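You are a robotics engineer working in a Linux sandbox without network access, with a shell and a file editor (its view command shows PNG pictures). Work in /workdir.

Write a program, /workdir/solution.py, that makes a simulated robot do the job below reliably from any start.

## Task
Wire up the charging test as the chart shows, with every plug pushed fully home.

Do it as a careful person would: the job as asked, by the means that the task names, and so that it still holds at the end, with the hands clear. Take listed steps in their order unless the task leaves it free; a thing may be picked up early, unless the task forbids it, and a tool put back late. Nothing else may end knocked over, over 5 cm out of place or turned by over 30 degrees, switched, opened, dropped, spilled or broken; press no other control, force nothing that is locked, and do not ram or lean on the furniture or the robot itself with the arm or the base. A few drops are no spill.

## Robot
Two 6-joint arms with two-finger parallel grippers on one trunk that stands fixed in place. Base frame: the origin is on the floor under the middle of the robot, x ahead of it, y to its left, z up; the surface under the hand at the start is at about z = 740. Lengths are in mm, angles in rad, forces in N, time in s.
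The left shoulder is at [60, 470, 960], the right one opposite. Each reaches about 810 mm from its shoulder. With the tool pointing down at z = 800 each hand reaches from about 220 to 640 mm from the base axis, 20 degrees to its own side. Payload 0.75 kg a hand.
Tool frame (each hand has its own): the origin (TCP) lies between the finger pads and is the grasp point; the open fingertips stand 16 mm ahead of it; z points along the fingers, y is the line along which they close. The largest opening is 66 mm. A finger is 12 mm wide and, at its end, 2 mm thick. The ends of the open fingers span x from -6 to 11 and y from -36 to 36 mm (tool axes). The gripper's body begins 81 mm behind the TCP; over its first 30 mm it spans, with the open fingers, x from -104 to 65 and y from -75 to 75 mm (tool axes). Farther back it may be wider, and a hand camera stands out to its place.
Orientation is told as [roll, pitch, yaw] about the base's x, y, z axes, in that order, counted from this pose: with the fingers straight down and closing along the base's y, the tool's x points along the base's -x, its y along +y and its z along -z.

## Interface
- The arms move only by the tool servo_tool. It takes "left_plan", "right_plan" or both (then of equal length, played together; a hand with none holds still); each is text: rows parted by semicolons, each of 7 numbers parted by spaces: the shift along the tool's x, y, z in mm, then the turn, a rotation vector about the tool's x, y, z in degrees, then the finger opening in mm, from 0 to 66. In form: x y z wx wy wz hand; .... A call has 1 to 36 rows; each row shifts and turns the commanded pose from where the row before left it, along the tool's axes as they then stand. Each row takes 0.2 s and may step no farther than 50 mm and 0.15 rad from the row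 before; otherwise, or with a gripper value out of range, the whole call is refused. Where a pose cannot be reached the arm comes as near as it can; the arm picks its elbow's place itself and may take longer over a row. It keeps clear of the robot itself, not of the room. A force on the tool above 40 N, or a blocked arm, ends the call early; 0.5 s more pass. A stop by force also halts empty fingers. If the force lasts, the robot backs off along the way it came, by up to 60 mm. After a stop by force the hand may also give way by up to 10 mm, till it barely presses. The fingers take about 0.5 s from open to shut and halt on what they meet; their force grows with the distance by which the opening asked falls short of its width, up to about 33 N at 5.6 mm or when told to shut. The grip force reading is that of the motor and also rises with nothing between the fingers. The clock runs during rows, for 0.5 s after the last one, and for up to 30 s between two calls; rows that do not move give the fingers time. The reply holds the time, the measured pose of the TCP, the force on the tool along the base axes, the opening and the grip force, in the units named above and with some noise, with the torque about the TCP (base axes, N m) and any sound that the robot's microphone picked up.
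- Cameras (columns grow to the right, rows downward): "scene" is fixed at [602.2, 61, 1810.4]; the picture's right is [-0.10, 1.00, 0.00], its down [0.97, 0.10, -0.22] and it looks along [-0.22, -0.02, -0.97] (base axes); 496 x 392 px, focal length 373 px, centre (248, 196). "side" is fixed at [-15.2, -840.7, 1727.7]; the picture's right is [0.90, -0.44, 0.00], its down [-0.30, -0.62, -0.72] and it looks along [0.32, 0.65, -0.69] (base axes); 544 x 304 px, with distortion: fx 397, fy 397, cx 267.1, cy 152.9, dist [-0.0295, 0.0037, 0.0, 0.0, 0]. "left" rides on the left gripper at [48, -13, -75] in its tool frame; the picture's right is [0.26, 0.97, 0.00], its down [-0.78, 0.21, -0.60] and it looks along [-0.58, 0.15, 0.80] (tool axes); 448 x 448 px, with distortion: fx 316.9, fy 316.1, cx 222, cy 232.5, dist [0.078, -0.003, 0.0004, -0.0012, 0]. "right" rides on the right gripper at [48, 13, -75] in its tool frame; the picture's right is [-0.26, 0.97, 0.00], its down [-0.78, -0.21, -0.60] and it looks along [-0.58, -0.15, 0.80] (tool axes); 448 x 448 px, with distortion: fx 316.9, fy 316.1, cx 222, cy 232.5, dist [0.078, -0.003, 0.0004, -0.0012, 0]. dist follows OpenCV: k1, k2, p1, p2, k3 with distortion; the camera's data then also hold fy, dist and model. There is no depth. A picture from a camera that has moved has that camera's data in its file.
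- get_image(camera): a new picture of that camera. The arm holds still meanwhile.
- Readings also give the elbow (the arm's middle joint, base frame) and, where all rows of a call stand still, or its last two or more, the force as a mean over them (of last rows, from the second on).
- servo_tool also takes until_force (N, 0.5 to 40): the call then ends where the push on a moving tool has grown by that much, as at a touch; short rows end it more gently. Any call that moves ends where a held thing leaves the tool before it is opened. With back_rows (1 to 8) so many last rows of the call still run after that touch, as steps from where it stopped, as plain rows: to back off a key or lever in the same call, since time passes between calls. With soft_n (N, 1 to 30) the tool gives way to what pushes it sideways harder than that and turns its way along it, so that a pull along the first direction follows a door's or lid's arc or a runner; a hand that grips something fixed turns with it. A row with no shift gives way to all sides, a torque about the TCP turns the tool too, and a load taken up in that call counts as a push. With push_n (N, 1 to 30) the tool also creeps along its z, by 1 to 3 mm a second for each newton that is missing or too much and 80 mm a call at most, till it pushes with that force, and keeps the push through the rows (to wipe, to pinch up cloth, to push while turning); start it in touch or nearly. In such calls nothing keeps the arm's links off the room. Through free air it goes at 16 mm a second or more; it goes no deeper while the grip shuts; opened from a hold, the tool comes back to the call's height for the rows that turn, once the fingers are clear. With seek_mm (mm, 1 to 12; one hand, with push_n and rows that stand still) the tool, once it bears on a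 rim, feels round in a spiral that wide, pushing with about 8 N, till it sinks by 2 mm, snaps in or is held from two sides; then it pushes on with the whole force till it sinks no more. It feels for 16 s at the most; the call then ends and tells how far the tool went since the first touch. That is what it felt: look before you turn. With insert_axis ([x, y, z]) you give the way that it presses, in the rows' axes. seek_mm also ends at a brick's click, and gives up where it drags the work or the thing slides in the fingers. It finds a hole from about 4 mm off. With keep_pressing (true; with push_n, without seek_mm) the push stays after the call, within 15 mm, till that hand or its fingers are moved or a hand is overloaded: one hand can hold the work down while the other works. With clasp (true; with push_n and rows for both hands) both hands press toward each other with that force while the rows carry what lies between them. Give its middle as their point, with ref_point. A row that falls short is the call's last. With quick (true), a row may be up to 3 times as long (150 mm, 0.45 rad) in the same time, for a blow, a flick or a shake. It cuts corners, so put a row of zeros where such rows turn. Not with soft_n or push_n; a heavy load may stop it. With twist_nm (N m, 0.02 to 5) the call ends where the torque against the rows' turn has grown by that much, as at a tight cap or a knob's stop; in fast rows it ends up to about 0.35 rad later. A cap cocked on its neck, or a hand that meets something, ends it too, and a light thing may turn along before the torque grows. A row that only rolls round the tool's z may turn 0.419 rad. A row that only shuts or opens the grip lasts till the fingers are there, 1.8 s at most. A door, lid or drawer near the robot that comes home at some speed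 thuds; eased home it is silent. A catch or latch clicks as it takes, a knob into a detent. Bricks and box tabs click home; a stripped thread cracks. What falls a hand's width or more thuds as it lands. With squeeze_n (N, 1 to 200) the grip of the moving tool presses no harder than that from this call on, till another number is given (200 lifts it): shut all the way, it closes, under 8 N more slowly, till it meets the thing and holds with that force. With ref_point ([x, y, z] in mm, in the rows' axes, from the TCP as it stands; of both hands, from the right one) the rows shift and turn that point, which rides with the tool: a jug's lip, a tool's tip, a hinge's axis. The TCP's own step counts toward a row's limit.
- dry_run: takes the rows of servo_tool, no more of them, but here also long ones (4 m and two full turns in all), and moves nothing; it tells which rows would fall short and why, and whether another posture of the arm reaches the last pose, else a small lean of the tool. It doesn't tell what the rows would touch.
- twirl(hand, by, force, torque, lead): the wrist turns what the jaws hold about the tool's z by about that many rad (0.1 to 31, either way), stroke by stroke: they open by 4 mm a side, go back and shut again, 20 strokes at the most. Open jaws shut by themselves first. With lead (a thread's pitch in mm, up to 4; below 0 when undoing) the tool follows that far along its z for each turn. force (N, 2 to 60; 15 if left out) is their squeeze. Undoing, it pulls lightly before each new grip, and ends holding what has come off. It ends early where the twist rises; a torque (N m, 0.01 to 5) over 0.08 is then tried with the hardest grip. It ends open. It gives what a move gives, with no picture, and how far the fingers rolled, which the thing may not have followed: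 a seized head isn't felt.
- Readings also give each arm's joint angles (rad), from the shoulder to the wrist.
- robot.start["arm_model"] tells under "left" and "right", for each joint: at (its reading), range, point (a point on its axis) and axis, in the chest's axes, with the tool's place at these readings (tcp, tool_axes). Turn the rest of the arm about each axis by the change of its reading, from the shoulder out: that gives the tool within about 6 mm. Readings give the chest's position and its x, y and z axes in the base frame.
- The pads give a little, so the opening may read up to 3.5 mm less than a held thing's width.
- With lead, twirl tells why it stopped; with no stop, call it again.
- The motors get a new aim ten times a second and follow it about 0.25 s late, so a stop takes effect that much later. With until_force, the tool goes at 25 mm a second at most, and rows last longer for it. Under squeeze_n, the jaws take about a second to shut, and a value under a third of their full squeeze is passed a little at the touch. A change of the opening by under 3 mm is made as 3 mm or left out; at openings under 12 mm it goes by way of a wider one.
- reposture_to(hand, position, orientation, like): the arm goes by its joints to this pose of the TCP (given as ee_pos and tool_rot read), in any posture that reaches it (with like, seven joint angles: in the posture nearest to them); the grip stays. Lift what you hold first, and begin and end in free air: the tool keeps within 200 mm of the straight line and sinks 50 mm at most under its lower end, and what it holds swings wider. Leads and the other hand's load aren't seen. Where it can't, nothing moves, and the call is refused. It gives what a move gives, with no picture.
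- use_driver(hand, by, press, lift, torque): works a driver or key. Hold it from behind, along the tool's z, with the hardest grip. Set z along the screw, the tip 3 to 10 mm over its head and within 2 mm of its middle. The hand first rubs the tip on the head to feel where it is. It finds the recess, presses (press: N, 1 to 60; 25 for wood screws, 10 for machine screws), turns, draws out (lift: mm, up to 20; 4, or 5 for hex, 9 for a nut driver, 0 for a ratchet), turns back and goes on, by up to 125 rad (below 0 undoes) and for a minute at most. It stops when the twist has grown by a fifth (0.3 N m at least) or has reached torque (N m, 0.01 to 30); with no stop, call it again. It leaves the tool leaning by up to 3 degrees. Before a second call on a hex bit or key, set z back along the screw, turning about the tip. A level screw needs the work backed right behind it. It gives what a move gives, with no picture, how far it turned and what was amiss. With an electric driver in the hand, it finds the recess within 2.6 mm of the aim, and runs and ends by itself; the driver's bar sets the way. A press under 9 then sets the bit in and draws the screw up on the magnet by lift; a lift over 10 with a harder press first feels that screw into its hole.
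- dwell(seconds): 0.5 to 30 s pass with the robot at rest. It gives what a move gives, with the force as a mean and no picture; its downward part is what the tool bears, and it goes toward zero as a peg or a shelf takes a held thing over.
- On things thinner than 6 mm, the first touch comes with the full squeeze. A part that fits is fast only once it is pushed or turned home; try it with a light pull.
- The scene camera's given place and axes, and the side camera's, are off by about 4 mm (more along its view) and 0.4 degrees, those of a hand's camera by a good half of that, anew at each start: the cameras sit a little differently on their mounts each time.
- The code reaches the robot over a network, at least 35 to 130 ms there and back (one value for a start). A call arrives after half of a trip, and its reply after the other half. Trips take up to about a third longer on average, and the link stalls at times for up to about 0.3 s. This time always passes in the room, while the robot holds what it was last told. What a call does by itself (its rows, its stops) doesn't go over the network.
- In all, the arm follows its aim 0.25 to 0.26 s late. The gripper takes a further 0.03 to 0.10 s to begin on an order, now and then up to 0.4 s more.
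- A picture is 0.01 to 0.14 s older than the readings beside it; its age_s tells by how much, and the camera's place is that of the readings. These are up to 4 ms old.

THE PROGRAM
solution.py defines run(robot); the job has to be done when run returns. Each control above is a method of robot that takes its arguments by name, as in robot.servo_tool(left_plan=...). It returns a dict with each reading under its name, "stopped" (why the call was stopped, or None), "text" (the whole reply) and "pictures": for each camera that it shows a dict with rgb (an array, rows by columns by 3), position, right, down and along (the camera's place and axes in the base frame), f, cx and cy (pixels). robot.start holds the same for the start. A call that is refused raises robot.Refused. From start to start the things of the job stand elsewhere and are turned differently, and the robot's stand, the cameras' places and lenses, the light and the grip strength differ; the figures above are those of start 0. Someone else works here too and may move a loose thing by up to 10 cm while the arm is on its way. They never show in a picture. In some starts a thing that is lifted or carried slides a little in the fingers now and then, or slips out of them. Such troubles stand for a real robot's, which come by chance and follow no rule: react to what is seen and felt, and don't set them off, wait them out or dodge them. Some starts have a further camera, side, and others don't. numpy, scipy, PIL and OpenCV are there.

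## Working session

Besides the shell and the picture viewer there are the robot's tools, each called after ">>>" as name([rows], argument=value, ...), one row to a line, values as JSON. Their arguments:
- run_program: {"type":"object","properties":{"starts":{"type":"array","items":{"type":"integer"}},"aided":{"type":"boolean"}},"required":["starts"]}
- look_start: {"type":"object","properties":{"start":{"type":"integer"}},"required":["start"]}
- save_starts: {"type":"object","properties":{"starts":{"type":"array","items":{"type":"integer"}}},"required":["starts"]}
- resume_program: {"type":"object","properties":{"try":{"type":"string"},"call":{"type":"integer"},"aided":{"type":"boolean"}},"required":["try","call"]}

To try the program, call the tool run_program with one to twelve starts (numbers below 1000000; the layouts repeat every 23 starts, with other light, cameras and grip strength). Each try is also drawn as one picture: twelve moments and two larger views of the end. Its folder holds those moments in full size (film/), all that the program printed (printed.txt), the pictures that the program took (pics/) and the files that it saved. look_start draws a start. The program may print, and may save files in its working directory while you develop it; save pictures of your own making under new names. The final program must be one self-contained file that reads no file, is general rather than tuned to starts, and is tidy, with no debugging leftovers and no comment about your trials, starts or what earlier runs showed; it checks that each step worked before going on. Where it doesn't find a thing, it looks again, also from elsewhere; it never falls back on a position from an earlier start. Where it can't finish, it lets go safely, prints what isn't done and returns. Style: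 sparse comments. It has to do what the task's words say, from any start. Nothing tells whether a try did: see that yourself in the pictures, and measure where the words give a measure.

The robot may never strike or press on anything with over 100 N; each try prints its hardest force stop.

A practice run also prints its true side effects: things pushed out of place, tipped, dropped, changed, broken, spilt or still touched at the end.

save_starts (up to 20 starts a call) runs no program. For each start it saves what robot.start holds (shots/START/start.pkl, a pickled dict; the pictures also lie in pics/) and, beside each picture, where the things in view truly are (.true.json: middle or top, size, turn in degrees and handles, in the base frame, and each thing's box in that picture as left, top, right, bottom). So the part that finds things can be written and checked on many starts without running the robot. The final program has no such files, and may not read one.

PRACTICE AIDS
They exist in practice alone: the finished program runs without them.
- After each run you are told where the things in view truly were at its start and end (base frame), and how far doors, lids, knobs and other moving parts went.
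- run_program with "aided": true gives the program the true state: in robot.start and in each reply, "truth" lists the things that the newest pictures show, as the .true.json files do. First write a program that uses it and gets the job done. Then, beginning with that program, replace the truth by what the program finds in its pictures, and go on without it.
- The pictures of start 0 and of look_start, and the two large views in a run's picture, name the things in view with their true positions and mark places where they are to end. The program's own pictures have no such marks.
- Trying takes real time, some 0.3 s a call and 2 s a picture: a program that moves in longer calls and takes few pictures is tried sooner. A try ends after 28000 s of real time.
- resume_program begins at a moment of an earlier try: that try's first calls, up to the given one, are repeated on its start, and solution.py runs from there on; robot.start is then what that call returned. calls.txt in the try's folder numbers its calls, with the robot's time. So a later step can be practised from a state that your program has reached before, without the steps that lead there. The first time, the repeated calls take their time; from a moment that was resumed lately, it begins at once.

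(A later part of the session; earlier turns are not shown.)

```bash
cd /workdir; cat src/d_find.py
```

```text
# ---------------------------------------------------------------- finding things

def find_row(view, floor):
    """How well the coloured devices match a picture, and the bench's place (x, y, z, yaw) in the base frame."""
    cell, (red, green, blue) = 4.0, np.moveaxis(view.soft, 2, 0)
    red, blue = (c / np.median(c / (green + 1)) for c in (red, blue))
    tints = {"red": red - 2 * green + np.minimum(blue, green), "green": green - np.maximum(red, blue),
             "yellow": np.minimum(red, green) - blue - np.abs(red - green), "blue": blue - 0.5 * (red + green)}
    level = np.maximum(np.maximum(red, green), blue) + 25
    xs, ys = np.arange(0, 1100, cell), np.arange(-1000, 1000, cell)
    uv = view.project(np.stack([*np.meshgrid(xs, ys, indexing="ij"), np.full((len(xs), len(ys)), floor + 45)], -1))
    maps = {k: np.clip(view.sample(uv, (t / level).astype(np.float32)) / 0.15 - 0.3, 0, 1) * view.shows(uv)
            for k, t in tints.items()}
    tops = [(k, 74, y, 74, 36) for k, y in PHONES.items()] + [("blue", 42, -218, 42, 42)]
    best = (-np.inf, None)
    for yaw in np.radians(np.arange(-30, 31, 2.0)):
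        local = np.stack(np.meshgrid(np.arange(-90, 91), np.arange(-110, 111), indexing="ij"), -1) * cell
        local, total = local @ turn(yaw)[:2, :2], 0
        for colour, x, y, a, b in tops:
            out = (np.abs(local - [x, y]) - [a, b]).max(-1)
            rim, around = (out < 0) & (out > -9), (out > 5) & (out < 18)
            kernel = (rim / rim.sum() - around / around.sum()).astype(np.float32)
            total = total + cv2.filter2D(maps[colour], -1, kernel, borderType=cv2.BORDER_CONSTANT) / len(tops)
        i, j = np.unravel_index(total.argmax(), total.shape)
        if total[i, j] > best[0]:
            best = float(total[i, j]), np.array([xs[i], ys[j], floor, yaw])
    return best


def sharpness(view, points):
    """Pixels per mm on the bench in the worst direction, less for a slanting look."""
    J = view.slopes(points)[..., :2]
    squares, area = (J * J).sum((-1, -2)) / 2, J[..., 0, 0] * J[..., 1, 1] - J[..., 0, 1] * J[..., 1, 0]
    least = np.sqrt(np.maximum(squares - np.sqrt(np.maximum(squares ** 2 - area ** 2, 0)), 0))
    return least * unit(view.pose[0] - points)[..., 2] * view.shows(view.project(points))


def choose_stations(cell, height):
    """Few hand poses whose pictures together show the bench in front of the devices: (arm, pose, y in view)."""
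    cells = np.array([[x, y, 0.0] for x in range(-290, 10, 20) for y in range(-480, 461, 20)])
    options = []
    for arm in cell.arms.values():
        view = cell.frame(arm, View(cell.robot.start["pictures"][arm.name]))
        view.free = cv2.erode(view.free, np.ones((21, 21), np.uint8), borderValue=0)
        for x, y, tilt, yaw in itertools.product((-280, -220, -160, -100), range(-120, 481, 40), (-20, -8, 4, 16),
                                                 np.radians([0, -30, -60, -90])):
            pose = np.array([x, y * arm.side, height]), lean(tilt, yaw * arm.side)
            if arm.links.room(arm.postures(pose)[0]) > 0.2:
                view.pose = chain(pose, cell.belief.mount(arm))
                options.append((arm, pose, np.sqrt(np.clip((sharpness(view, cells) - 0.35) / 0.45, 0, 1))))
    gains, chosen = np.array([option[2] for option in options]), []

    def best(others):
        return int(np.maximum(gains, gains[others].max(0, initial=0)).sum(1).argmax())

    while len(chosen) < 10 and gains[chosen].max(0, initial=0).mean() < 0.99:
        chosen.append(best(chosen))
        for i in 2 * list(range(len(chosen))):
            chosen[i] = best(chosen[:i] + chosen[i + 1:])
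    log("stations", len(options), [(options[i][0].name, options[i][1][0]) for i in chosen], gains[chosen].max(0).mean())  #D
    stations = [(*options[i][:2], cells[gains[i] > 0.9, 1].mean()) for i in chosen]
    return sorted(stations, key=lambda s: (s[0].name, s[1][0][1] * s[0].side))


class Layer:
    """One picture laid flat on the bench, a cell per mm: how orange, how dark and how sharply seen."""
    CORNER, EXTENT = np.array([-360.0, -560.0]), (400, 1120)

    def __init__(self, view, solids):
        cells = np.dstack([np.moveaxis(np.indices(self.EXTENT), 0, -1) + self.CORNER, np.full(self.EXTENT, 3.0)])
        uv, coarse, self.view = view.project(cells), cells[2::4, 2::4], view
        behind = hidden(coarse.reshape(-1, 3), view.pose[0], solids + [[-3] * 3, [3] * 3]) | within(coarse.reshape(-1, 3), solids, 3)
        maps = np.dstack([sharpness(view, coarse), behind.reshape(coarse.shape[:2])])
        sharp, behind = np.moveaxis(cv2.resize(maps, self.EXTENT[::-1]), 2, 0)
        seen = view.shows(uv) & (behind < 0.5)
        self.quality = cv2.GaussianBlur(sharp, (0, 0), 6).astype(np.float32) * seen
        flat = view.sample(uv, view.soft)
        bare = flat[seen & (cells[..., 0] > -250)]
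        white = np.median(bare, 0) + 1 if len(bare) else np.ones(3, np.float32)
        view.soft, flat = view.soft * white.mean() / white, flat * white.mean() / white
        grey = np.where(seen, flat.max(2), 0)
        around = cv2.morphologyEx(grey, cv2.MORPH_CLOSE, np.ones((25, 25), np.uint8))
        self.orange = np.clip(orange(flat) / (flat[..., 0] + 20) / 0.28 - 0.2, 0, 1) * seen
        off_bench = np.clip(3 - 4 * around / white.mean(), 0, 0.6)
        self.dark = np.clip((around - grey) / (around + white.mean()) / 0.25 - 0.3, off_bench, 1) * seen * (1 - self.orange)
        self.flat = flat  #D

    @classmethod
    def index(cls, points):
        i = np.clip((points[..., :2] - cls.CORNER).round().astype(int), 0, np.array(cls.EXTENT) - 1)
        return i[..., 0], i[..., 1]

    def behind(self, points):
        """The cells that lie behind these points as the camera sees them."""
        eye = self.view.pose[0]
        return self.index(points + (points - eye) * (points[..., 2:] - 3) / (eye[2] - points[..., 2:]))

    def strangers(self, plug):
        """A map that is 1 where something other than this plug and its cord shows, 0 where nothing does, else NaN."""
        own = np.zeros(self.EXTENT, np.uint8)
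        body, cord = (np.array(self.behind(points), np.int32).T[:, ::-1].copy()
                      for points in (plug_corners(plug.kind, plug.pose, 1.2), plug.cord[:45]))
        cv2.fillConvexPoly(own, cv2.convexHull(body), 1)
        cv2.polylines(own, [cord], False, 1, 7)
        cv2.polylines(own, [cord[:4]], False, 1, 10)
        nose = self.behind(placed(np.array([plug.half * EX, (plug.half + plug.nose) * EX]), plug.pose))
        cv2.polylines(own, [np.array(nose, np.int32).T[:, ::-1].copy()], False, 1, round(2 * plug.half[1]))
        shows = np.maximum(self.orange * (1 if plug.kind == "round" else 1 - own), (self.dark - 0.25) * (1 - own))
        shows = cv2.dilate((shows > 0.3).astype(np.float32), np.ones((3, 3), np.uint8))
        return np.where((self.quality < 0.3) | (own > shows), np.nan, shows)


class Plug:
    def __init__(self, kind, pose, score=1.0, socket=None):
        self.kind, self.pose, self.score, self.socket, self.cord = kind, pose, score, socket, None
        self.half, _, self.nose = PLUGS[kind]

    def tail(self):
        return self.pose[0] - self.pose[1][:, 0] * self.half[0]

    def upright(self):
        return abs(self.pose[1][2, 2]) > 0.7

    def level(self):
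        return self.pose[0], turn(heading(self.pose[1]))

    def across(self):
        return 2 * self.half[1 if self.upright() else 2]

    def near(self, other):
        return self.kind == other.kind and norm(self.pose[0] - other.pose[0]) < 8

    def solid(self):
        return np.array([self.pose[0] - self.half, self.pose[0] + self.half])


def contrast(view, kind, pose):
    """How well a plug's outline parts its colour from the surroundings, from 0 to 1."""
    uv, normals = view.edges(*plug_outline(view, kind, pose))
    ok, size = view.shows(uv), view.focal[0] / norm(pose[0] - view.pose[0])
    if ok.mean() < 0.4:
        return 0.0
    inner, outer, far = (view.sample((uv + normals * d)[None, ok], view.soft)[0]
                         for d in (0.8 + 0.5 * size, -0.8 - 0.5 * size, -2 - 3 * size))
    if kind == "round":
        step = (outer.mean(1) - inner.mean(1)) / (0.45 * np.median(far) + 5)
    else:
        step = (orange(inner) / (inner[:, 0] + 20) - np.maximum(orange(outer) / (outer[:, 0] + 20), 0)) / 0.22
    return float(np.clip(step, 0, 1).mean())


def identify(view, kind, place, yaw, slack=2.0, search=0):
    """The plug of a kind, lying flat or on its side, that best explains the picture at a place."""
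    found, R = [], np.kron(np.eye(2), turn(yaw))
    doubt = R @ np.diag(spread([slack, slack, 0.6], [2, 0.8, 8]) ** 2) @ R.T
    for roll in (0,) if kind == "round" else (0, 1):
        pose = np.r_[place[:2], PLUGS[kind][0][2 - roll]], turn(yaw) @ rod(EX * roll * math.pi / 2)
        pose = fit_plug(view, kind, pose, doubt, (5, 4, 3, 2, 2) if search else (3, 2, 2), search)[0]
        found.append(Plug(kind, pose, contrast(view, kind, pose) * (1 - 0.1 * roll)))
    return max(found, key=lambda plug: plug.score)


def cheapest_pairs(costs, count, missing):
    """The cheapest choice of count pairs (row, column) in which no index occurs twice."""
    @functools.lru_cache(None)
    def solve(free, left):
        if not left or len(free) < 2:
            return missing * left, ()
        options = [solve(free[1:], left)]
        for j in free[1:]:
            pair = min((free[0], j), (j, free[0]), key=lambda p: costs[p])
            if costs[pair] < missing:
                total, rest = solve(tuple(k for k in free[1:] if k != j), left - 1)
                options.append((total + costs[pair], (pair, *rest)))
        return min(options)

    return solve(tuple(range(len(costs))), count)


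class Survey:
    """The loose plugs on the bench and the cords between them, from pictures taken above it."""
    LENGTH, STEP = 296.0, 3.0

    def __init__(self, layers):
        self.layers, self.quality = layers, np.array([layer.quality for layer in layers])
        self.colours = {False: np.array([layer.orange for layer in layers]), True: np.array([layer.dark for layer in layers])}
        best = self.quality.argmax(0)[None]
        self.mosaic = {black: np.take_along_axis(maps, best, 0)[0] for black, maps in self.colours.items()}
        self.clutter = np.maximum(*self.mosaic.values())

    def blobs(self, black):
        """Places and headings of things shaped like a plug with a cord at one end."""
        grid, scores = np.moveaxis(np.indices((81, 81)), 0, -1) - 40.0, []
        yaws, side = np.radians(np.arange(0, 360, 10)), 8 if black else 11
        for yaw in yaws:
            x, y = np.moveaxis(grid @ turn(yaw)[:2, :2], 2, 0)
            y = np.abs(y)
            zones = [(1.0, (np.abs(x) < 13) & (y < side - 4)), (-0.6, (np.abs(x) < 13) & (y > side) & (y < side + 4)),
                     (0.15, (x < -17) & (x > -30) & (y < 1.5)), (-0.25, (x < -18) & (x > -26) & (y > 5) & (y < 9)),
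                     (-0.3, (x > 17 + 10 * black) & (x < 23 + 14 * black) & (y < 5))]
            scores.append(cv2.filter2D(self.mosaic[black], -1, sum(w * z / z.sum() for w, z in zones).astype(np.float32)))
        scores = np.array(scores)
        best = scores.max(0)
        peaks = np.argwhere((best > 0.55) & (best == cv2.dilate(best, np.ones((17, 17), np.uint8))))
        peaks = sorted(map(tuple, peaks), key=lambda p: -best[p])[:14]
        return [(p + Layer.CORNER, yaws[scores[:, p[0], p[1]].argmax()]) for p in peaks]

    def candidates(self, kinds):
        """For each thing that may be a plug, what it would be as either end of a lead."""
        found = []
        for place, yaw in self.blobs("round" in kinds):
            cells = Layer.index(place + oval(0, 0, 16, 16))
            view = max(self.layers, key=lambda layer: layer.quality[cells].min() + layer.quality[cells].mean()).view
            ends = [identify(view, kind, place, yaw) for kind in kinds]
            if max(end.score for end in ends) > 0.45 and not any(ends[0].near(other[0]) for other in found):
                found.append(ends)
            log("   candidate", place, round(math.degrees(yaw)), [(round(p.score, 2), p.upright()) for p in ends])  #D
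        return found

    def cord_at(self, points, z, black):
        """How much the pictures speak for a cord at these places and this height."""
        eyes = np.array([layer.view.pose[0] for layer in self.layers])[:, None]
        flat = points + (points - eyes[..., :2]) * (z - 3) / (eyes[..., 2:] - z)
        cells = np.arange(len(eyes))[:, None], *Layer.index(flat)
        weight = self.quality[cells] ** 8
        return ((self.colours[black][cells] * weight).sum(0) + 0.6e-5) / (weight.sum(0) + 1e-5)

    def trace(self, plug, ends):
        """The best smooth cord of the right length from a plug to each of the ends: its cost and its points."""
        bends = np.radians([-24, -16, -10, -5, 0, 5, 10, 16, 24])
        place, way, cost = plug.tail()[None, :2], np.array([heading(plug.pose[1]) + math.pi]), np.zeros(1)
        rise, trail, best = plug.pose[0][2] - 4, [], [(70.0, 60, 0)] * len(ends)
        for length in np.arange(self.STEP, self.LENGTH + 40, self.STEP):
            z = 3 + rise * math.cos(min(length / 130, 1) * math.pi / 2) ** 2
            way = (way[:, None] + bends).ravel()
            place = np.repeat(place, len(bends), 0) + self.STEP * np.c_[np.cos(way), np.sin(way)]
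            cost = (cost[:, None] + 5 * bends ** 2).ravel()
            order = np.argsort(cost)
            cell = np.c_[place / 1.5, way / 0.17][order].round().astype(int) @ [1000000, 1000, 1]
            keep = order[np.unique(cell, return_index=True)[1]]
            cost[keep] += 2 * (1 - self.cord_at(place[keep], z, plug.kind == "round")) ** 2
            keep = keep[np.argsort(cost[keep])[:1500]]
            keep = keep[cost[keep] < cost[keep[0]] + 16]
            place, way, cost = place[keep], way[keep], cost[keep]
            trail.append((place, z, keep // len(bends)))
            short = (length - self.LENGTH + 0.25 * rise) / (8 if plug.socket else 4)
            for i, end in enumerate(ends if length > 200 else ()):
                total = cost + (norm(place - end.tail()[:2]) / 2.5) ** 2 + (wrap(way - heading(end.pose[1])) / 0.3) ** 2
                best[i] = min(best[i], (total.min() + 8 * math.log(1 + short ** 2 / 8), len(trail), total.argmin()))
        cords = []
        for _, count, i in best:
            points = []
            for places, z, parents in trail[count - 1::-1]:
                points.append([*places[i], z])
                i = parents[i]
            cords.append(np.array([plug.tail(), *points[::-1]]))
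        return [option[0] for option in best], cords

    def leads(self, kinds, count, seated, before):
        """Pairs the plugs up by their cords and by what lay there before; gives (end, end, margin) for each lead."""
        ends = [[plug if plug.kind == kind else None for kind in kinds] for plug in seated] + self.candidates(kinds)
        plugs = [max(filter(None, options), key=lambda plug: plug.score) for options in ends]
        traces = [self.trace(plug, plugs) for plug in plugs]
        cords = np.array([trace[0] for trace in traces]).reshape(len(plugs), len(plugs))
        cords[:, :len(seated)] = cords[:len(seated)].T - 40
        cords[:len(seated)] = cords[:, :len(seated)].T
        costs = np.full(cords.shape, np.inf)
        for i, j in itertools.permutations(range(len(ends)), 2):
            a, b = ends[i][0], ends[j][1]
            if a and b and not (a.socket and b.socket):
                known = any(a.near(c) and b.near(d) or a.near(d) and b.near(c) for c, d, _ in before)
                costs[i, j] = (cords[i, j] + cords[j, i]) / 2 + 30 * (2 - a.score - b.score) - 8 * known
        total, chosen = cheapest_pairs(costs, count, 75)
        leads = []
        for i, j in chosen:
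            others, a, b = costs.copy(), ends[i][0], ends[j][1]
            others[i, j] = others[j, i] = np.inf
            a.cord, b.cord = traces[i][1][j], traces[j][1][i]
            if a.socket and traces[i][0][j] < 70:
                b.cord = a.cord[::-1]
            if b.socket and traces[j][0][i] < 70:
                a.cord = b.cord[::-1]
            leads.append((a, b, cheapest_pairs(others, count, 75)[0] - total))
            log("  lead", *[(p.socket or p.pose[0][:2].round(), round(math.degrees(heading(p.pose[1]))), round(p.score, 2)) for p in (a, b)], "cost %.0f margin %.0f" % (costs[i, j], leads[-1][2]))  #D
        sketch(self, leads)  #D
        return leads

    def litter(self, pose):
        """Area in square mm of cords and plugs around a place where a plug could be laid."""
        points = np.moveaxis(np.mgrid[-35:30, -22:23, 0:1], 0, -1)
        return float(self.clutter[Layer.index(placed(points, pose))].sum())


class Surroundings:
    """The space near a plug that other plugs and cords may take up: what no picture shows to be empty."""

    def __init__(self, survey, plug, seated):
        points = np.mgrid[-130:131:2, -130:131:2, 2:56:2].reshape(3, -1).T + at_height(plug.pose, 0)[0]
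        points = points[points[:, 0] < -3]
        shown = np.zeros(len(points), bool)
        for layer in sorted(survey.layers, key=lambda layer: -layer.quality[Layer.index(plug.pose[0])]):
            state = layer.strangers(plug)[layer.behind(points)]
            points, shown = points[state != 0], (shown | (state == 1))[state != 0]
        stub = np.mgrid[-45:31:2, -2:3:2, -4:3:2].reshape(3, -1).T
        self.points = np.vstack([points[shown], *(other.tail() + stub for other in seated)])
        self.weights = 0.2 + 0.3 * ((self.points[:, 0] > -75) & (self.points[:, 2] > 15))

    def in_jaws(self, tool, width, opening):
        """About how many mm of cord the fingers would meet as they come in along their axis and shut."""
        x, y, z = placed(self.points, inverse(tool)).T
        depth, y = PINCH[2] - z, np.abs(y)
        swept = (depth > -2) & (depth < 55) & (np.abs(x - PINCH[0] + 0.085 * depth) < 6 + 0.29 * depth)
        return self.weights @ (swept & (y < opening / 2 + 2.5 + 0.435 * depth) & ((y > width / 2 - 2) | (depth < 8)))

    def over(self, plug, pose):
        """About how many mm of cord lie over a plug that is to be lifted from this pose."""
        x, y, z = placed(self.points, inverse(pose)).T
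        return self.weights @ ((x > -plug.half[0] - 8) & (x < plug.half[0] + plug.nose + 3) & (np.abs(y) < plug.half[1] + 3) & (z > 0))
```

```bash
cd /workdir; cat src/e_hand.py
```

```text
# ---------------------------------------------------------------- handling plugs

LIFT, STAND_OFF, CORD = 62.0, 28.0, 4.0


class Grasp:
    """The tool's pose in the level frame of a plug that it pinches, on the body or so many steps down the cord."""

    def __init__(self, plug, tilt, flip=0, along=-2.0, space=7.0, steps=0):
        R = lean(tilt, math.pi * flip)
        self.pose = np.array([along, 0, 3.9 * abs(math.sin(math.radians(tilt))) - 2.7]) - R @ PINCH, R
        self.plug, self.steps, self.width = plug, steps, CORD if steps else plug.across()
        self.opening, self.mess = self.width + 2 * space, 0.0
        self.cost = 0.08 * (40 - tilt) + flip + 0.15 * abs(along + 2) + 0.3 * (7 - space) + (3 + 0.15 * steps if steps else 0)
        if steps:
            dx, dy, _ = plug.cord[steps - 2] - plug.cord[steps + 2]
            spot = np.r_[plug.cord[steps, :2], 3.3], turn(math.atan2(dy, dx))
            self.pose = chain(inverse(plug.level()), chain(spot, self.pose))
        self.how = tilt, flip, along, space, steps  #D

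    def tool(self):
        return chain(self.plug.level(), self.pose)

    def among(self, surroundings):
        self.mess = surroundings.in_jaws(self.tool(), self.width, self.opening)
        self.cost += self.mess
        return self

    def fits(self, arm, pose=None):
        """Whether the arm has room to hold the plug so at a pose, by default where it lies."""
        tool = chain(pose or self.plug.level(), self.pose)
        return max(map(arm.links.room, arm.postures(tool))) > 0.06 and arm.cell.clear(arm, tool, self.opening, self.plug.socket)


class Way:
    """One arm's way to take a plug, slide it out, lift it and bring it to a goal."""

    def __init__(self, arm, grasp, out, goal):
        self.arm, self.grasp, self.out, self.goal, self.cost = arm, grasp, out, goal, math.inf
        if all(grasp.fits(arm, shifted(pose, EZ * z)) for z in (0, 15, 30) for pose in (goal, out)):
            route = [backed(grasp.tool(), 40), grasp.tool()]
            route += [chain(pose, grasp.pose) for pose in (out, at_height(out, LIFT), at_height(goal, LIFT), goal)]
            ease, self.posture = max(((arm.ease(route, q), q) for q in arm.postures(raised(route[0]))), key=lambda o: o[0])
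            if ease > 0.06:
                self.cost = grasp.cost + 20 * max(0, 0.25 - ease)


def holders(cell, grasps):
    """The arms and grasps that can take a plug where it lies, the best first."""
    return [(arm, grasp) for grasp in sorted(grasps, key=lambda grasp: grasp.cost) for arm in cell.arms.values() if grasp.fits(arm)]


def best_way(options, goal, outs=None):
    """The cheapest way for one of the holders; outs are (cost, pose) from which the plug may be lifted."""
    best = None
    for arm, grasp in options:
        if best and grasp.cost >= best.cost:
            break
        for extra, out in (outs or [(0, grasp.plug.level())]) if grasp.fits(arm, goal) else ():
            way = Way(arm, grasp, out, goal)
            way.cost += extra
            if way.cost < math.inf:
                best = way if not best or way.cost < best.cost else best
                break
    return best


def ways_out(plug, surroundings):
    """Poses to slide a plug to before it is lifted, with a cost for what lies over it there."""
    start, outs = plug.level(), []
    for slide in [0 * EX] + [-unit(start[1][:, 0] + EX * k) * far for k in (0, 1.5) for far in (28, 50, 75)]:
        pose = shifted(start, slide + EZ * 2 * slide.any())
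        outs.append((0.6 * surroundings.over(plug, pose) + 0.04 * norm(slide), pose))
    return sorted(outs, key=lambda out: out[0])


class Hold:
    """A plug in a hand; held is its pose in the tool frame."""

    def __init__(self, arm, grasp, held):
        self.cell, self.arm, self.plug, self.width, self.held = arm.cell, arm, grasp.plug, grasp.width, held
        self.reach, self.pops = self.plug.half[0] + self.plug.nose, self.cell.pops

    def pose(self):
        return chain(self.arm.pose(), self.held)

    def tool(self, pose):
        return chain(pose, inverse(self.held))

    def lost(self):
        return self.arm.width < self.width - 4.5

    def move(self, *poses, **how):
        reply = self.arm.move(*map(self.tool, poses), **how)
        if self.lost():
            raise Trouble("the plug slipped out of the fingers")
        return reply

    def carry(self, *poses, step):
        self.move(*poses, step=step, rest=1)
        if self.cell.pops > self.pops:
            raise Trouble("another plug was pulled out")

    def look(self, mm, degrees):
        """Finds how the plug lies in the fingers and where the hand is against the devices."""
        view, before = self.cell.frame(self.arm, self.cell.picture(self.arm.name)), self.pose()
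        R = np.kron(np.eye(2), before[1])

        def fit(sigma, reaches):
            return fit_plug(view, self.plug.kind, before, R @ np.diag(sigma ** 2) @ R.T, reaches)[::2]

        pose, share = fit(spread(mm, degrees), (6, 4, 3, 2, 2))
        log("   hand %.2f" % share, show(gap(pose, before)), "w", self.arm.width)  #D
        if share < 0.7:
            slid = fit(spread([4, 0.5, 2], [2, 8, 2]), (22, 14, 8, 4, 2, 2))
            log("   wide %.2f" % slid[1], show(gap(slid[0], before)))  #D
            if slid[1] > max(share + 0.2, 0.55):
                pose, share = slid
        snap(view, "hand", [plug_outline(view, self.plug.kind, pose)[0]])  #D
        if share < 0.35:
            raise Trouble("the plug cannot be made out in the fingers")
        self.held = chain(inverse(self.arm.pose()), pose)
        view.cover(plug_corners(self.plug.kind, pose), 3)
        self.cell.absorb(view, self.arm)

    def facing(self, socket, depth, aside=(0, 0)):
        """The plug's pose with its tip that deep in a socket."""
        return chain(self.cell.belief.socket(socket), (np.array([depth - self.reach, *aside]), np.eye(3)))

    def tip(self, socket):
        """Where the tip is in the socket's frame."""
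        return chain(inverse(self.cell.belief.socket(socket)), chain(self.pose(), (EX * self.reach, np.eye(3))))[0]

    def back_phone(self, socket):
        """Slides a phone that sits forward in its cradle against the back stop."""
        belief, part = self.cell.belief, SOCKETS[socket][2]
        if part and belief.phones()[part - 1, 0] < -2:
            log("back phone", belief.phones()[part - 1])  #D
            self.move(self.facing(socket, -4))
            self.move(self.facing(socket, 0), step=1.5, push=3, ramp=2)
            belief.x[1 + 3 * part] = 0
            belief.loosen(part, [1.5, 0.5, 0.005])
            self.move(self.facing(socket, 0), step=2.5, push=5, ramp=2)
            log("backed", self.tip(socket))  #D
            return True

    def press(self, socket):
        """Pushes harder for as long as the plug goes in; tells whether it seems to be home."""
        snaps, first = self.cell.snaps, self.tip(socket)[0]
        for force in (15, 19, 23, 27, 31):
            reply = self.move(shifted(self.pose(), EX * 0.8), push=force, ramp=2)
            depth = self.tip(socket)[0]
            log("   press", force, self.tip(socket), self.arm.force)  #D
            if self.cell.snaps > snaps:
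                return True
            if reply["stopped"] or force >= 19 and depth < 4 and depth < first + 0.9:
                break
        return depth > self.plug.nose - 0.5

    def insert(self, socket):
        """Sets the tip on the socket and pushes the plug home; after a miss it backs off and aims anew."""
        drift, snaps = np.zeros(2), self.cell.snaps
        for aim in pairs(0, 0, 0, 0, 0, 0, 0, 1, 0, -1, 1.2, 0, -1.2, 0, 0, 2, 0, -2):
            self.move(self.facing(socket, -15), self.facing(socket, -7), step=8, ramp=2 * self.arm.load.any())
            self.look(0.3, [0.5, 1.5, 0.5])
            tool = self.tool(self.facing(socket, self.plug.nose))
            if self.arm.ease([tool]) < 0.03 or not self.cell.clear(self.arm, tool, self.width, socket):
                raise Trouble("the plug sits askew in the fingers")
            if not self.back_phone(socket):
                self.move(self.facing(socket, -4, aim - drift))
            before = self.tip(socket)  #D
            self.move(self.facing(socket, 0.3, aim - drift), step=1.5, push=10, ramp=3)
            landed = self.tip(socket)
            log("  tap aim", aim, "drift", drift, "from", before, "landed", landed, self.arm.force)  #D
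            if self.cell.snaps > snaps or self.press(socket):
                return
            drift += 0.3 * np.clip(landed[1:] - aim, -1.5, 1.5)
        raise Trouble("the plug does not go in")

    def release(self):
        """Drops the push, opens the fingers and draws them back."""
        arm = self.arm
        if arm.load.any():
            arm.move(arm.pose(), ramp=4)
        arm.grip(self.width + 11)
        arm.move(backed(arm.pose(), 36), step=12, rest=1)

    def lay(self, pose):
        self.move(at_height(self.pose(), LIFT), at_height(pose, LIFT), shifted(pose, EZ * 8), step=25)
        self.move(shifted(pose, EZ * 1.5), step=3)
        self.release()


def pinch(arm, grasp):
    """Closes in along the fingers on a plug that has just been seen, and shuts them."""
    cell, plug, take = arm.cell, grasp.plug, grasp.tool()
    arm.settle(backed(take, 13), within=1.8, tries=3)
    arm.move(take, step=3)
    miss, held = arm.settle(take, within=1.1, tries=2), inverse(grasp.pose)
    if miss > 4:
        raise Trouble("the fingers did not come down around the plug")
    if not grasp.steps:
        view, R = cell.frame(arm, cell.picture(arm.name)), np.kron(np.eye(2), plug.level()[1])
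        doubt = R @ np.diag(spread([1.2, 1.2, 0.7], [1, 0.5, 2]) ** 2) @ R.T
        pose, _, share = fit_plug(view, plug.kind, plug.pose, doubt, (7, 4, 3, 2, 2))
        log("  at miss %.1f share %.2f" % (miss, share), show(gap(pose, plug.pose)), show(gap(arm.pose(), take)))  #D
        snap(view, "at", [plug_outline(view, plug.kind, pose)[0]])  #D
        if share < 0.3:
            raise Trouble("the plug is not between the fingers")
        place, R = chain(inverse(arm.pose()), (pose[0], turn(heading(pose[1]))))
        held = place * [1, 0, 1], rod(EY * unrod(R @ held[1].T)[1]) @ held[1]
    arm.grip(0)
    log("  width", arm.width, grasp.width)  #D
    return Hold(arm, grasp, held)
```

```bash
cd /workdir; cat src/f_job.py; cat src/dbg.py
```

```text
# ---------------------------------------------------------------- the job

def hazard(plug, link):
    """How much a finished link's hanging cord would be in the way of taking a plug."""
    ys, (x, y, _) = np.array([SOCKETS[socket][1] for socket in link]), plug.pose[0] - 5 * plug.pose[1][:, 0]
    half = np.ptp(ys) / 2 + 6
    depth, looped = 135 - 0.47 * half, link[0].startswith("HUB") and ys[0] < ys[1]
    near = norm(oval(-28, ys.mean(), depth, half, 25, 90, 270) - [x, y]).min()
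    inside = norm([min(x + 28, 0) / depth, (y - ys.mean()) / half]) < 1
    return max(math.exp(-(near / 30) ** 2), inside * (0.9 if looped else 0.45)) + (x > -65 and np.abs(ys - y).min() < 35)


def schedule(leads, links):
    """For each lead and link, the least tangling to be expected if that pair is wired first."""
    places = [np.mean([plug.pose[0][1] for plug in lead[:2]]) for lead in leads]
    middles = [np.mean([SOCKETS[socket][1] for socket in link]) for link in links]

    def trouble(i, k, later):
        low, high = sorted([places[i], middles[k]])
        return (high - low) / 250 + sum(0.4 * (low < places[j] < high) + hazard(leads[j][0], links[k]) +
                                        hazard(leads[j][1], links[k]) for j in later)

    @functools.lru_cache(None)
    def options(loose, empty):
        return {(i, k): trouble(i, k, loose - {i}) + min(options(loose - {i}, empty - {k}).values(), default=0)
                for i in loose for k in empty if leads[i][0].kind == SOCKETS[links[k][0]][0]}

    return options(frozenset(range(len(leads))), frozenset(range(len(links))))


class Job:
    def __init__(self, robot):
        self.cell, self.hold, self.survey, self.link = Cell(robot), None, None, None
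        self.stations, self.leads, self.tried, self.straightened = {}, [], set(), set()
        self.failures, self.shifts = dict.fromkeys(CHART, 0), dict.fromkeys(SOCKETS, 0)

    def calibrate(self):
        """Finds the cameras on the hands, the devices, and how each arm's readings are off."""
        cell = self.cell
        views = {name: View(picture) for name, picture in cell.robot.start["pictures"].items()}
        for attempt in range(4):
            fits = {name: find_mount(views[name], cell.arms[name].mount, cell.arms[name].width) for name in HANDS}
            for name, (mount, share) in fits.items():
                if share > 0.7:
                    cell.arms[name].mount = mount
            for name, view in views.items():
                view.pose = view.given
            cameras = HANDS if attempt == 2 else set(views) - set(HANDS)
            score, row = max((find_row(views[name], BENCH_Z) for name in cameras), key=lambda found: found[0])
            log("mounts", [f[1] for f in fits.values()], "row", score, row)  #D
            if score > 0.2 and min(share for _, share in fits.values()) > 0.7:
                cell.belief = Belief(row)
                for name, arm in cell.arms.items():
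                    cell.belief.absorb(cell.frame(arm, views[name]), arm)
                if all(map(self.calibrate_arm, cell.arms.values())):
                    return
            cell.belief = Belief([0, 0, BENCH_Z, 0])
            for arm in cell.arms.values():
                arm.opening = OPEN
                arm.travel((np.array([300, (330 - 50 * attempt) * arm.side, 260]), lean(0, -0.15 * attempt * arm.side)))
            views = {name: cell.picture(name) for name in views}
        raise Trouble("the devices were not found")

    def calibrate_arm(self, arm):
        cell, good = self.cell, 0
        cell.take_turn(arm)
        arm.opening = OPEN
        for x, y, z, tilt, yaw in ((-170, 180, 180, 10, 0), (-120, 130, 90, 35, -0.4), (-110, 260, 80, 30, 0.2)):
            pose = np.array([x, y * arm.side, z]), lean(tilt, yaw * arm.side)
            arm.travel(pose, arm.postures(pose)[0])
            good += cell.absorb(cell.frame(arm, cell.picture(arm.name)), arm) > 0.6
        log("calibrated", arm.name, good, cell.belief.x[:13], np.degrees(cell.belief.x[cell.belief.OFFSET[arm.name]]))  #D
        return good >= 2

    def look_around(self, height, span=()):
        """Surveys the bench from above, all of it or only around a span of y, and checks the plugs that are in."""
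        cell, views = self.cell, []
        if height not in self.stations:
            self.stations[height] = choose_stations(cell, height)
        for arm, pose, y in sorted(self.stations[height], key=lambda station: station[0] is not cell.active):
            if not span or min(span) - 130 < y < max(span) + 130:
                cell.take_turn(arm)
                arm.opening = OPEN
                arm.travel(pose, arm.postures(pose)[0])
                views.append(cell.look(arm))
        self.survey = Survey([Layer(view, cell.solids()) for view in views])
        for socket in sorted(self.tried):
            if not span or min(span) - 45 < SOCKETS[socket][1] < max(span) + 45:
                self.check(socket, views)

    def inspect(self, view, socket):
        """The plug that a picture shows in a socket, how far it stands out, and its skew in degrees; or None."""
        plug = self.cell.plug_in(socket)
        size, pivot = view.focal[0] / norm(plug.pose[0] - view.pose[0]), np.eye(6)
        pivot[1, 5], pivot[2, 4] = -plug.half[0], plug.half[0]
        doubt = pivot @ np.diag(spread([4, 0.5, 0.4], [1, 1.5, 3]) ** 2) @ pivot.T
        pose, _, share = fit_plug(view, plug.kind, plug.pose, doubt, (5, 4, 3, 2, 2), int(4 + 4 * size))
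        score, axis = contrast(view, plug.kind, pose), pose[1][:, 0]
        out, *aside = self.cell.belief.socket(socket)[0] - pose[0] - axis * plug.half[0]
        skew = math.degrees(norm(axis - plug.pose[1][:, 0]))
        log("  gap", socket, "%.2f %.2f out %.1f skew %.0f" % (share, score, out, skew), np.array(aside))  #D
        self.fitted = pose  #D
        if share > 0.45 and score > 0.3 and norm(aside) < 2.5 and out < plug.nose + 2:
            return Plug(plug.kind, (pose[0], plug.pose[1]), socket=socket), out, skew

    def check(self, socket, views):
        """Has a close look at a socket unless these pictures plainly show it as it is thought to be."""
        corners, seated = plug_corners(SOCKETS[socket][0], self.cell.plug_in(socket).pose, 2), socket in self.cell.seated
        views = sorted(views, key=lambda view: -sharpness(view, corners).min())[:3]
        sightings = filter(None, (self.inspect(view, socket) for view in views if sharpness(view, corners).min() > 0.4))
        limit = 20 if socket in self.straightened else 6
        if seated != any(not seated or out < 2 and skew < limit for _, out, skew in sightings):
            plug = self.cell.plug_in(socket)
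            way = best_way(holders(self.cell, [Grasp(plug, tilt, space=5.5) for tilt in (40, 32, 24, 15)]), plug.pose)
            log("REVISIT", socket)  #D
            if way:
                self.approach(way, 36)
                self.verify(way, socket)

    def verify(self, way, socket, heard=False):
        """With the open hand just behind a socket: notes whether its plug is home, and presses it in if not."""
        cell, grasp = self.cell, way.grasp
        for attempt in range(4):
            view = cell.look(way.arm)
            sighting = self.inspect(view, socket)
            snap(view, "after", [plug_outline(view, SOCKETS[socket][0], self.fitted)[0]])  #D
            if not (sighting or heard):
                break
            grasp.plug, out, skew = sighting or (grasp.plug, 0, 0)
            if out < 2 + 1.2 * heard and (skew < 5 or socket in self.straightened):
                cell.seated.add(socket)
                return
            log("REPRESS", socket, attempt)  #D
            cell.seated.discard(socket)
            self.straightened.add(socket)
            self.hold, snaps = pinch(way.arm, grasp), cell.snaps
            if attempt < 2:
                self.hold.move(self.hold.facing(socket, grasp.plug.nose - out), push=10, ramp=3)
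                self.hold.press(socket)
            else:
                self.hold.insert(socket)
            heard = cell.snaps > snaps
            self.let_go()
        if socket in cell.seated or attempt:
            cell.seated.discard(socket)
            self.link = next(link for link in CHART if socket in link)
            raise Trouble(f"the plug is not in {socket}")

    def find_leads(self, links):
        """The leads of the same colours as those of these links that are not yet wired at both ends."""
        cell, found = self.cell, []
        for kinds in sorted({tuple(SOCKETS[socket][0] for socket in link) for link in links}):
            alike = [link for link in self.open_links() if SOCKETS[link[0]][0] == kinds[0]]
            seated = [cell.plug_in(socket) for link in alike for socket in link if socket in cell.seated]
            found += self.survey.leads(kinds, len(alike), seated, self.leads)
        self.leads = found + [old for old in self.leads if not any(old[0].near(new[0]) or old[1].near(new[1]) for new in found)]
        return found

    def choose(self):
        """The plug to fetch next, its socket, and its other end."""
        seated = self.cell.seated
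        self.link = min(self.open_links(), key=lambda link: self.failures[link] - 2.5 * bool(set(link) & seated))
        if set(self.link) & seated:
            other, socket = sorted(self.link, key=lambda socket: socket not in seated)
            for a, b, margin in self.find_leads([self.link]):
                if other in (a.socket, b.socket) and margin > 8 - 1.5 * self.failures[self.link]:
                    return (a, socket, b) if b.socket else (b, socket, a)
            raise Trouble(f"the cord from {other} cannot be followed")
        links = [link for link in CHART if not set(link) & seated]
        leads = [lead for lead in self.find_leads(links) if not (lead[0].socket or lead[1].socket)]
        costs = schedule(leads, links)
        if not costs:
            raise Trouble("a lead is missing")
        i, k = min(costs, key=lambda pair: costs[pair] + 0.6 * self.failures[links[pair[1]]] + 2 * (leads[pair[0]][2] < 6))
        log("plan", [(leads[i][0].pose[0][1].round(), links[k][0], round(c, 1)) for (i, k), c in sorted(costs.items(), key=lambda o: o[1])[:4]])  #D
        self.link, (a, b, _) = links[k], leads[i]
        if a.kind == b.kind and a.pose[0][1] > b.pose[0][1]:
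            a, b = b, a

        def bother(plug, socket, mate):
            first = self.cell.plug_in(socket)
            drag, (x, y, _) = max(0, norm(mate.tail() - first.tail()) - 220), mate.pose[0] - first.pose[0]
            return drag + 150 * math.exp(-(y / 30) ** 2 - (x / 110) ** 2) + 60 * (not self.reaches(plug, socket))

        options = sorted([(a, self.link[0], b), (b, self.link[1], a)], key=lambda option: bother(*option))
        return options[self.failures[self.link] // 2 % 2]

    def before(self, socket):
        return shifted(self.cell.plug_in(socket).pose, -EX * 6)

    def reaches(self, plug, socket):
        return plug.upright() and bool(best_way(holders(self.cell, [Grasp(plug, 40), Grasp(plug, 24)]), self.before(socket)))

    def staging(self, plug, socket, mate, surroundings):
        """A way to a clear place on the bench from where the plug can be brought to its socket."""
        grasps = [Grasp(plug, tilt, flip, along, space) for tilt, flip, along, space
                  in itertools.product((40, 24, 10, -10), (0, 1), (-9, -2, 5), (7, 4.5))]
        if plug.upright() or self.shifts[socket] % 2:
            grasps += [Grasp(plug, tilt, flip, 0, 5.5, steps) for tilt, flip, steps
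                       in itertools.product((40, 20, 0), (0, 1), range(6, 25, 3))]
        options = holders(self.cell, [grasp.among(surroundings) for grasp in grasps])
        options = [(arm, grasp) for arm, grasp in options if grasp.mess < options[0][1].mess + 4][:24]
        spots, goal, outs = [], self.before(socket), ways_out(plug, surroundings)
        for x, y, yaw in itertools.product(range(-80, -221, -20), range(-420, 421, 30), (0, -0.6, 0.6)):
            spot = Plug(plug.kind, (np.array([x, y, plug.half[2]]), turn(yaw)))
            away, taut = norm(spot.pose[0] - plug.pose[0]), norm(spot.tail() - mate.tail()) > 215
            if away > 35 and not (mate.socket and taut):
                twist = abs(wrap(yaw - heading(plug.pose[1])))
                cost = 0.6 * away + 0.4 * norm(spot.pose[0] - goal[0]) + 20 * abs(yaw) + 10 * twist + 40 * taut
                spots.append((cost + 0.6 * self.survey.litter(spot.pose), spot))
        roll = 0 if plug.upright() else (0.6, -0.6)[self.shifts[socket] // 2 % 2]
        fallback = None
        for _, spot in sorted(spots, key=lambda option: option[0])[:250]:
            pose = spot.pose[0] + EZ * 7 * abs(roll), spot.pose[1] @ rod(EX * roll)
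            final = all(self.reaches(Plug(plug.kind, shifted(spot.pose, EY * d)), socket) for d in (20, -20))
            way = (final or not fallback) and best_way(options, pose, outs)
            if way and final:
                return way
            fallback = fallback or way
        return fallback

    def approach(self, way, distance):
        self.cell.take_turn(way.arm)
        way.arm.opening = way.grasp.opening
        way.arm.travel(backed(way.grasp.tool(), distance), way.posture)

    def pick(self, way):
        """Takes a plug from the bench, slides it clear and lifts it."""
        arm, grasp, plug = way.arm, way.grasp, way.grasp.plug
        log("pick", arm.name, plug.kind, plug.pose[0], round(math.degrees(heading(plug.pose[1]))), grasp.how, "mess %.1f cost %.1f" % (grasp.mess, way.cost), "out", way.out[0] - plug.pose[0], way.posture)  #D
        self.approach(way, 40)
        view = self.cell.look(arm)
        if not grasp.steps:
            seen = grasp.plug = identify(view, plug.kind, plug.pose[0], heading(plug.pose[1]), 4, 25)
            log("  above %.2f" % seen.score, seen.upright(), show(gap(seen.pose, plug.pose)))  #D
            snap(view, "above", [plug_outline(view, plug.kind, seen.pose)[0]])  #D
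            if seen.score < 0.4 or norm(seen.pose[0] - plug.pose[0]) > 12 or seen.upright() != plug.upright():
                raise Trouble("the plug does not lie where it was seen")
        if grasp.steps: snap(view, "above", [plug.cord[:40], [grasp.tool()[0] + grasp.tool()[1] @ PINCH]])  #D
        hold = self.hold = pinch(arm, grasp)
        if not grasp.steps and abs(arm.width + 1.1 - grasp.width) > 1.6:
            self.let_go()
            raise Trouble("the fingers did not shut on the plug alone")
        if plug.upright() and not grasp.steps:
            hold.look(0.7, [2, 0.5, 2])
        out = shifted(hold.pose(), way.out[0] - plug.pose[0])
        hold.carry(out, at_height(out, LIFT), step=14)
        return hold

    def fetch(self, plug, socket, mate):
        """Plugs one plug in, or first moves it to a better place."""
        cell = self.cell
        log("=====", socket)  #D
        surroundings = Surroundings(self.survey, plug, [cell.plug_in(other) for other in cell.seated])
        grasps = [Grasp(plug, tilt, 0, along, space).among(surroundings) for tilt, along, space
                  in itertools.product((40, 32, 24, 15), (-8, -5, -2, 1, 4), (7, 4.5)) if plug.upright()]
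        way = best_way(holders(cell, grasps), self.before(socket), ways_out(plug, surroundings))
        log("direct", way and ("%.1f %.1f" % (way.grasp.mess, way.cost), way.grasp.how))  #D
        stuck = self.failures[self.link] > 2 + 2 * self.shifts[socket]
        if not way or stuck or way.grasp.mess > 4 + 4 * self.shifts[socket]:
            detour = self.staging(plug, socket, mate, surroundings)
            if detour and (not way or stuck or detour.grasp.mess < way.grasp.mess - 2):
                log("STAGE", detour.goal[0], heading(detour.goal[1]))  #D
                self.shifts[socket] += 1
                self.failures[self.link] += self.shifts[socket] > 3
                self.pick(detour).lay(detour.goal)
                plug.pose, self.hold = detour.goal, None
                return
        if not way:
            raise Trouble("the plug is out of reach")
        hold = self.pick(way)
        front = hold.facing(socket, -STAND_OFF)
        hold.carry(at_height(front, LIFT), front, step=25)
        hold.look(0.5, [1, 2, 1])
        snaps = cell.snaps
        self.tried.add(socket)
        hold.insert(socket)
        self.let_go()
        plug.pose, self.shifts[socket] = cell.plug_in(socket).pose, 0
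        self.straightened.discard(socket)
        cell.seated.add(socket)
        self.verify(way, socket, cell.snaps > snaps)
        log("SEATED", socket)  #D

    def let_go(self):
        hold, self.hold = self.hold, None
        hold.release()

    def recover(self):
        """Lays down whatever is held, away from the devices, and draws the fingers back."""
        hold, self.hold = self.hold, None
        if hold and hold.pose()[0][2] > 15 and not hold.lost():
            place, R = hold.pose()
            spot = np.array([min(place[0], -100), place[1], hold.plug.half[2]]), turn(heading(R))
            try:
                hold.move(at_height(spot, place[2]), step=12, ramp=3)
                return hold.lay(spot)
            except Trouble:
                pass
        if hold:
            hold.release()

    def open_links(self):
        return [link for link in CHART if not set(link) <= self.cell.seated]

    def work(self):
        self.calibrate()
        span, setbacks = (), 0
        for _ in range(60):
            if setbacks > 20:
                break
            try:
                self.look_around((240, 200, 275)[setbacks % 3], span)
                if not self.open_links():
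                    break
                pops, (plug, socket, mate) = self.cell.pops, self.choose()
                self.fetch(plug, socket, mate)
                begun = len(set(self.link) & self.cell.seated) == 1 and self.cell.pops == pops
                span = (plug.pose[0][1], mate.pose[0][1]) if begun and not self.failures[self.link] else ()
            except (Trouble, self.cell.robot.Refused) as trouble:
                log("TROUBLE", trouble)  #D
                span, setbacks = (), setbacks + 1
                self.failures[self.link or CHART[0]] += 1
                self.recover()
                if setbacks > 7: break  #D


def run(robot):
    job = Job(robot)
    for step in (job.work, job.recover, *(arm.park for arm in job.cell.arms.values())):
        try:
            step()
        except (Trouble, robot.Refused) as trouble:
            print("Stopped:", trouble)
    for link in job.open_links():
        print("Not done: %s to %s" % link)


import pickle, time, os
np.set_printoptions(linewidth=220, suppress=True, precision=2)
REC = []
def log(*a, **k):
    with open('say.txt', 'a') as f: print('[%d]' % len(REC), *a, file=f, **k)
def record(cell, tool, arguments, reply):
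    r = dict(reply); r['tool'] = tool; r['args'] = arguments; r['x'] = cell.belief.x.copy()
    r['aim'] = {h: (a.aim.copy(), a.q.copy(), a.lead.copy()) for h, a in cell.arms.items()}
    r['mount'] = {h: a.mount for h, a in cell.arms.items()}; r['width'] = {h: a.width for h, a in cell.arms.items()}; r['doubt'] = cell.belief.doubt.copy() if r['pictures'] else None
    r['seated'] = set(cell.seated); REC.append(r)
    odd = [l for l in reply['text'].split('\n') if not l.startswith(('left', 'right', 'chest', 'clock', 'taken', 'stops so'))]
    if odd or reply['stopped']: log('REPLY', reply['stopped'], odd)
def show(d): return d*[1,1,1,57.3,57.3,57.3]
def sketch(sv, leads):
    if not hasattr(sv,'im'):
        b=sv.quality.argmax(0)
        sv.im=(np.take_along_axis(np.array([l.flat for l in sv.layers]),b[None,...,None],0)[0]*(sv.quality.max(0)>0)[...,None]).clip(0,255).astype(np.uint8)[...,::-1].copy()
    im=sv.im
    line=lambda c,closed,col:cv2.polylines(im,[((c-Layer.CORNER)[:,::-1]*16).astype(np.int32)],closed,col,1,cv2.LINE_AA,4)
    for lead,col in zip(leads,[(255,0,0),(0,150,0),(255,0,255),(0,0,0)]):
        if lead[0].kind=='round': col=(255,255,0)
        for q in lead[:2]:
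            c=np.array([[1,1],[1,-1],[-1,-1],[-1,1]])*q.half[:2];line(np.r_[c[:1],[[q.half[0]+q.nose,0]],c[1:]]@q.level()[1][:2,:2].T+q.pose[0][:2],True,col)
        line(lead[0].cord[:,:2],False,col)
    sv.picture=im[::-1,::-1]
    if REC: cv2.imwrite('s_%04d_survey.jpg'%len(REC),sv.picture,[1,88])
def snap(view, name, points=None, scale=2):
    im = cv2.resize(view.rgb[..., ::-1], None, fx=scale, fy=scale, interpolation=cv2.INTER_CUBIC)
    for k, P in enumerate(points or []):
        if len(P):
            for u in view.project(np.array(P)).clip(-999,999): cv2.circle(im, tuple(int(v) for v in ((u + .5) * scale - .5) * 16), 12, [(255, 0, 255), (0, 255, 0), (255, 255, 0), (0, 0, 255)][k % 4], -1, cv2.LINE_AA, 4)
    cv2.imwrite('s_%04d_%s.jpg' % (len(REC), name), im[::-1, ::-1], [1, 88])
_run = run
def run(robot):
    try: _run(robot)
    except Exception:
        import traceback; log(traceback.format_exc()); raise
    finally:
        pickle.dump([robot.start] + REC, open('log.pkl', 'wb'))
```

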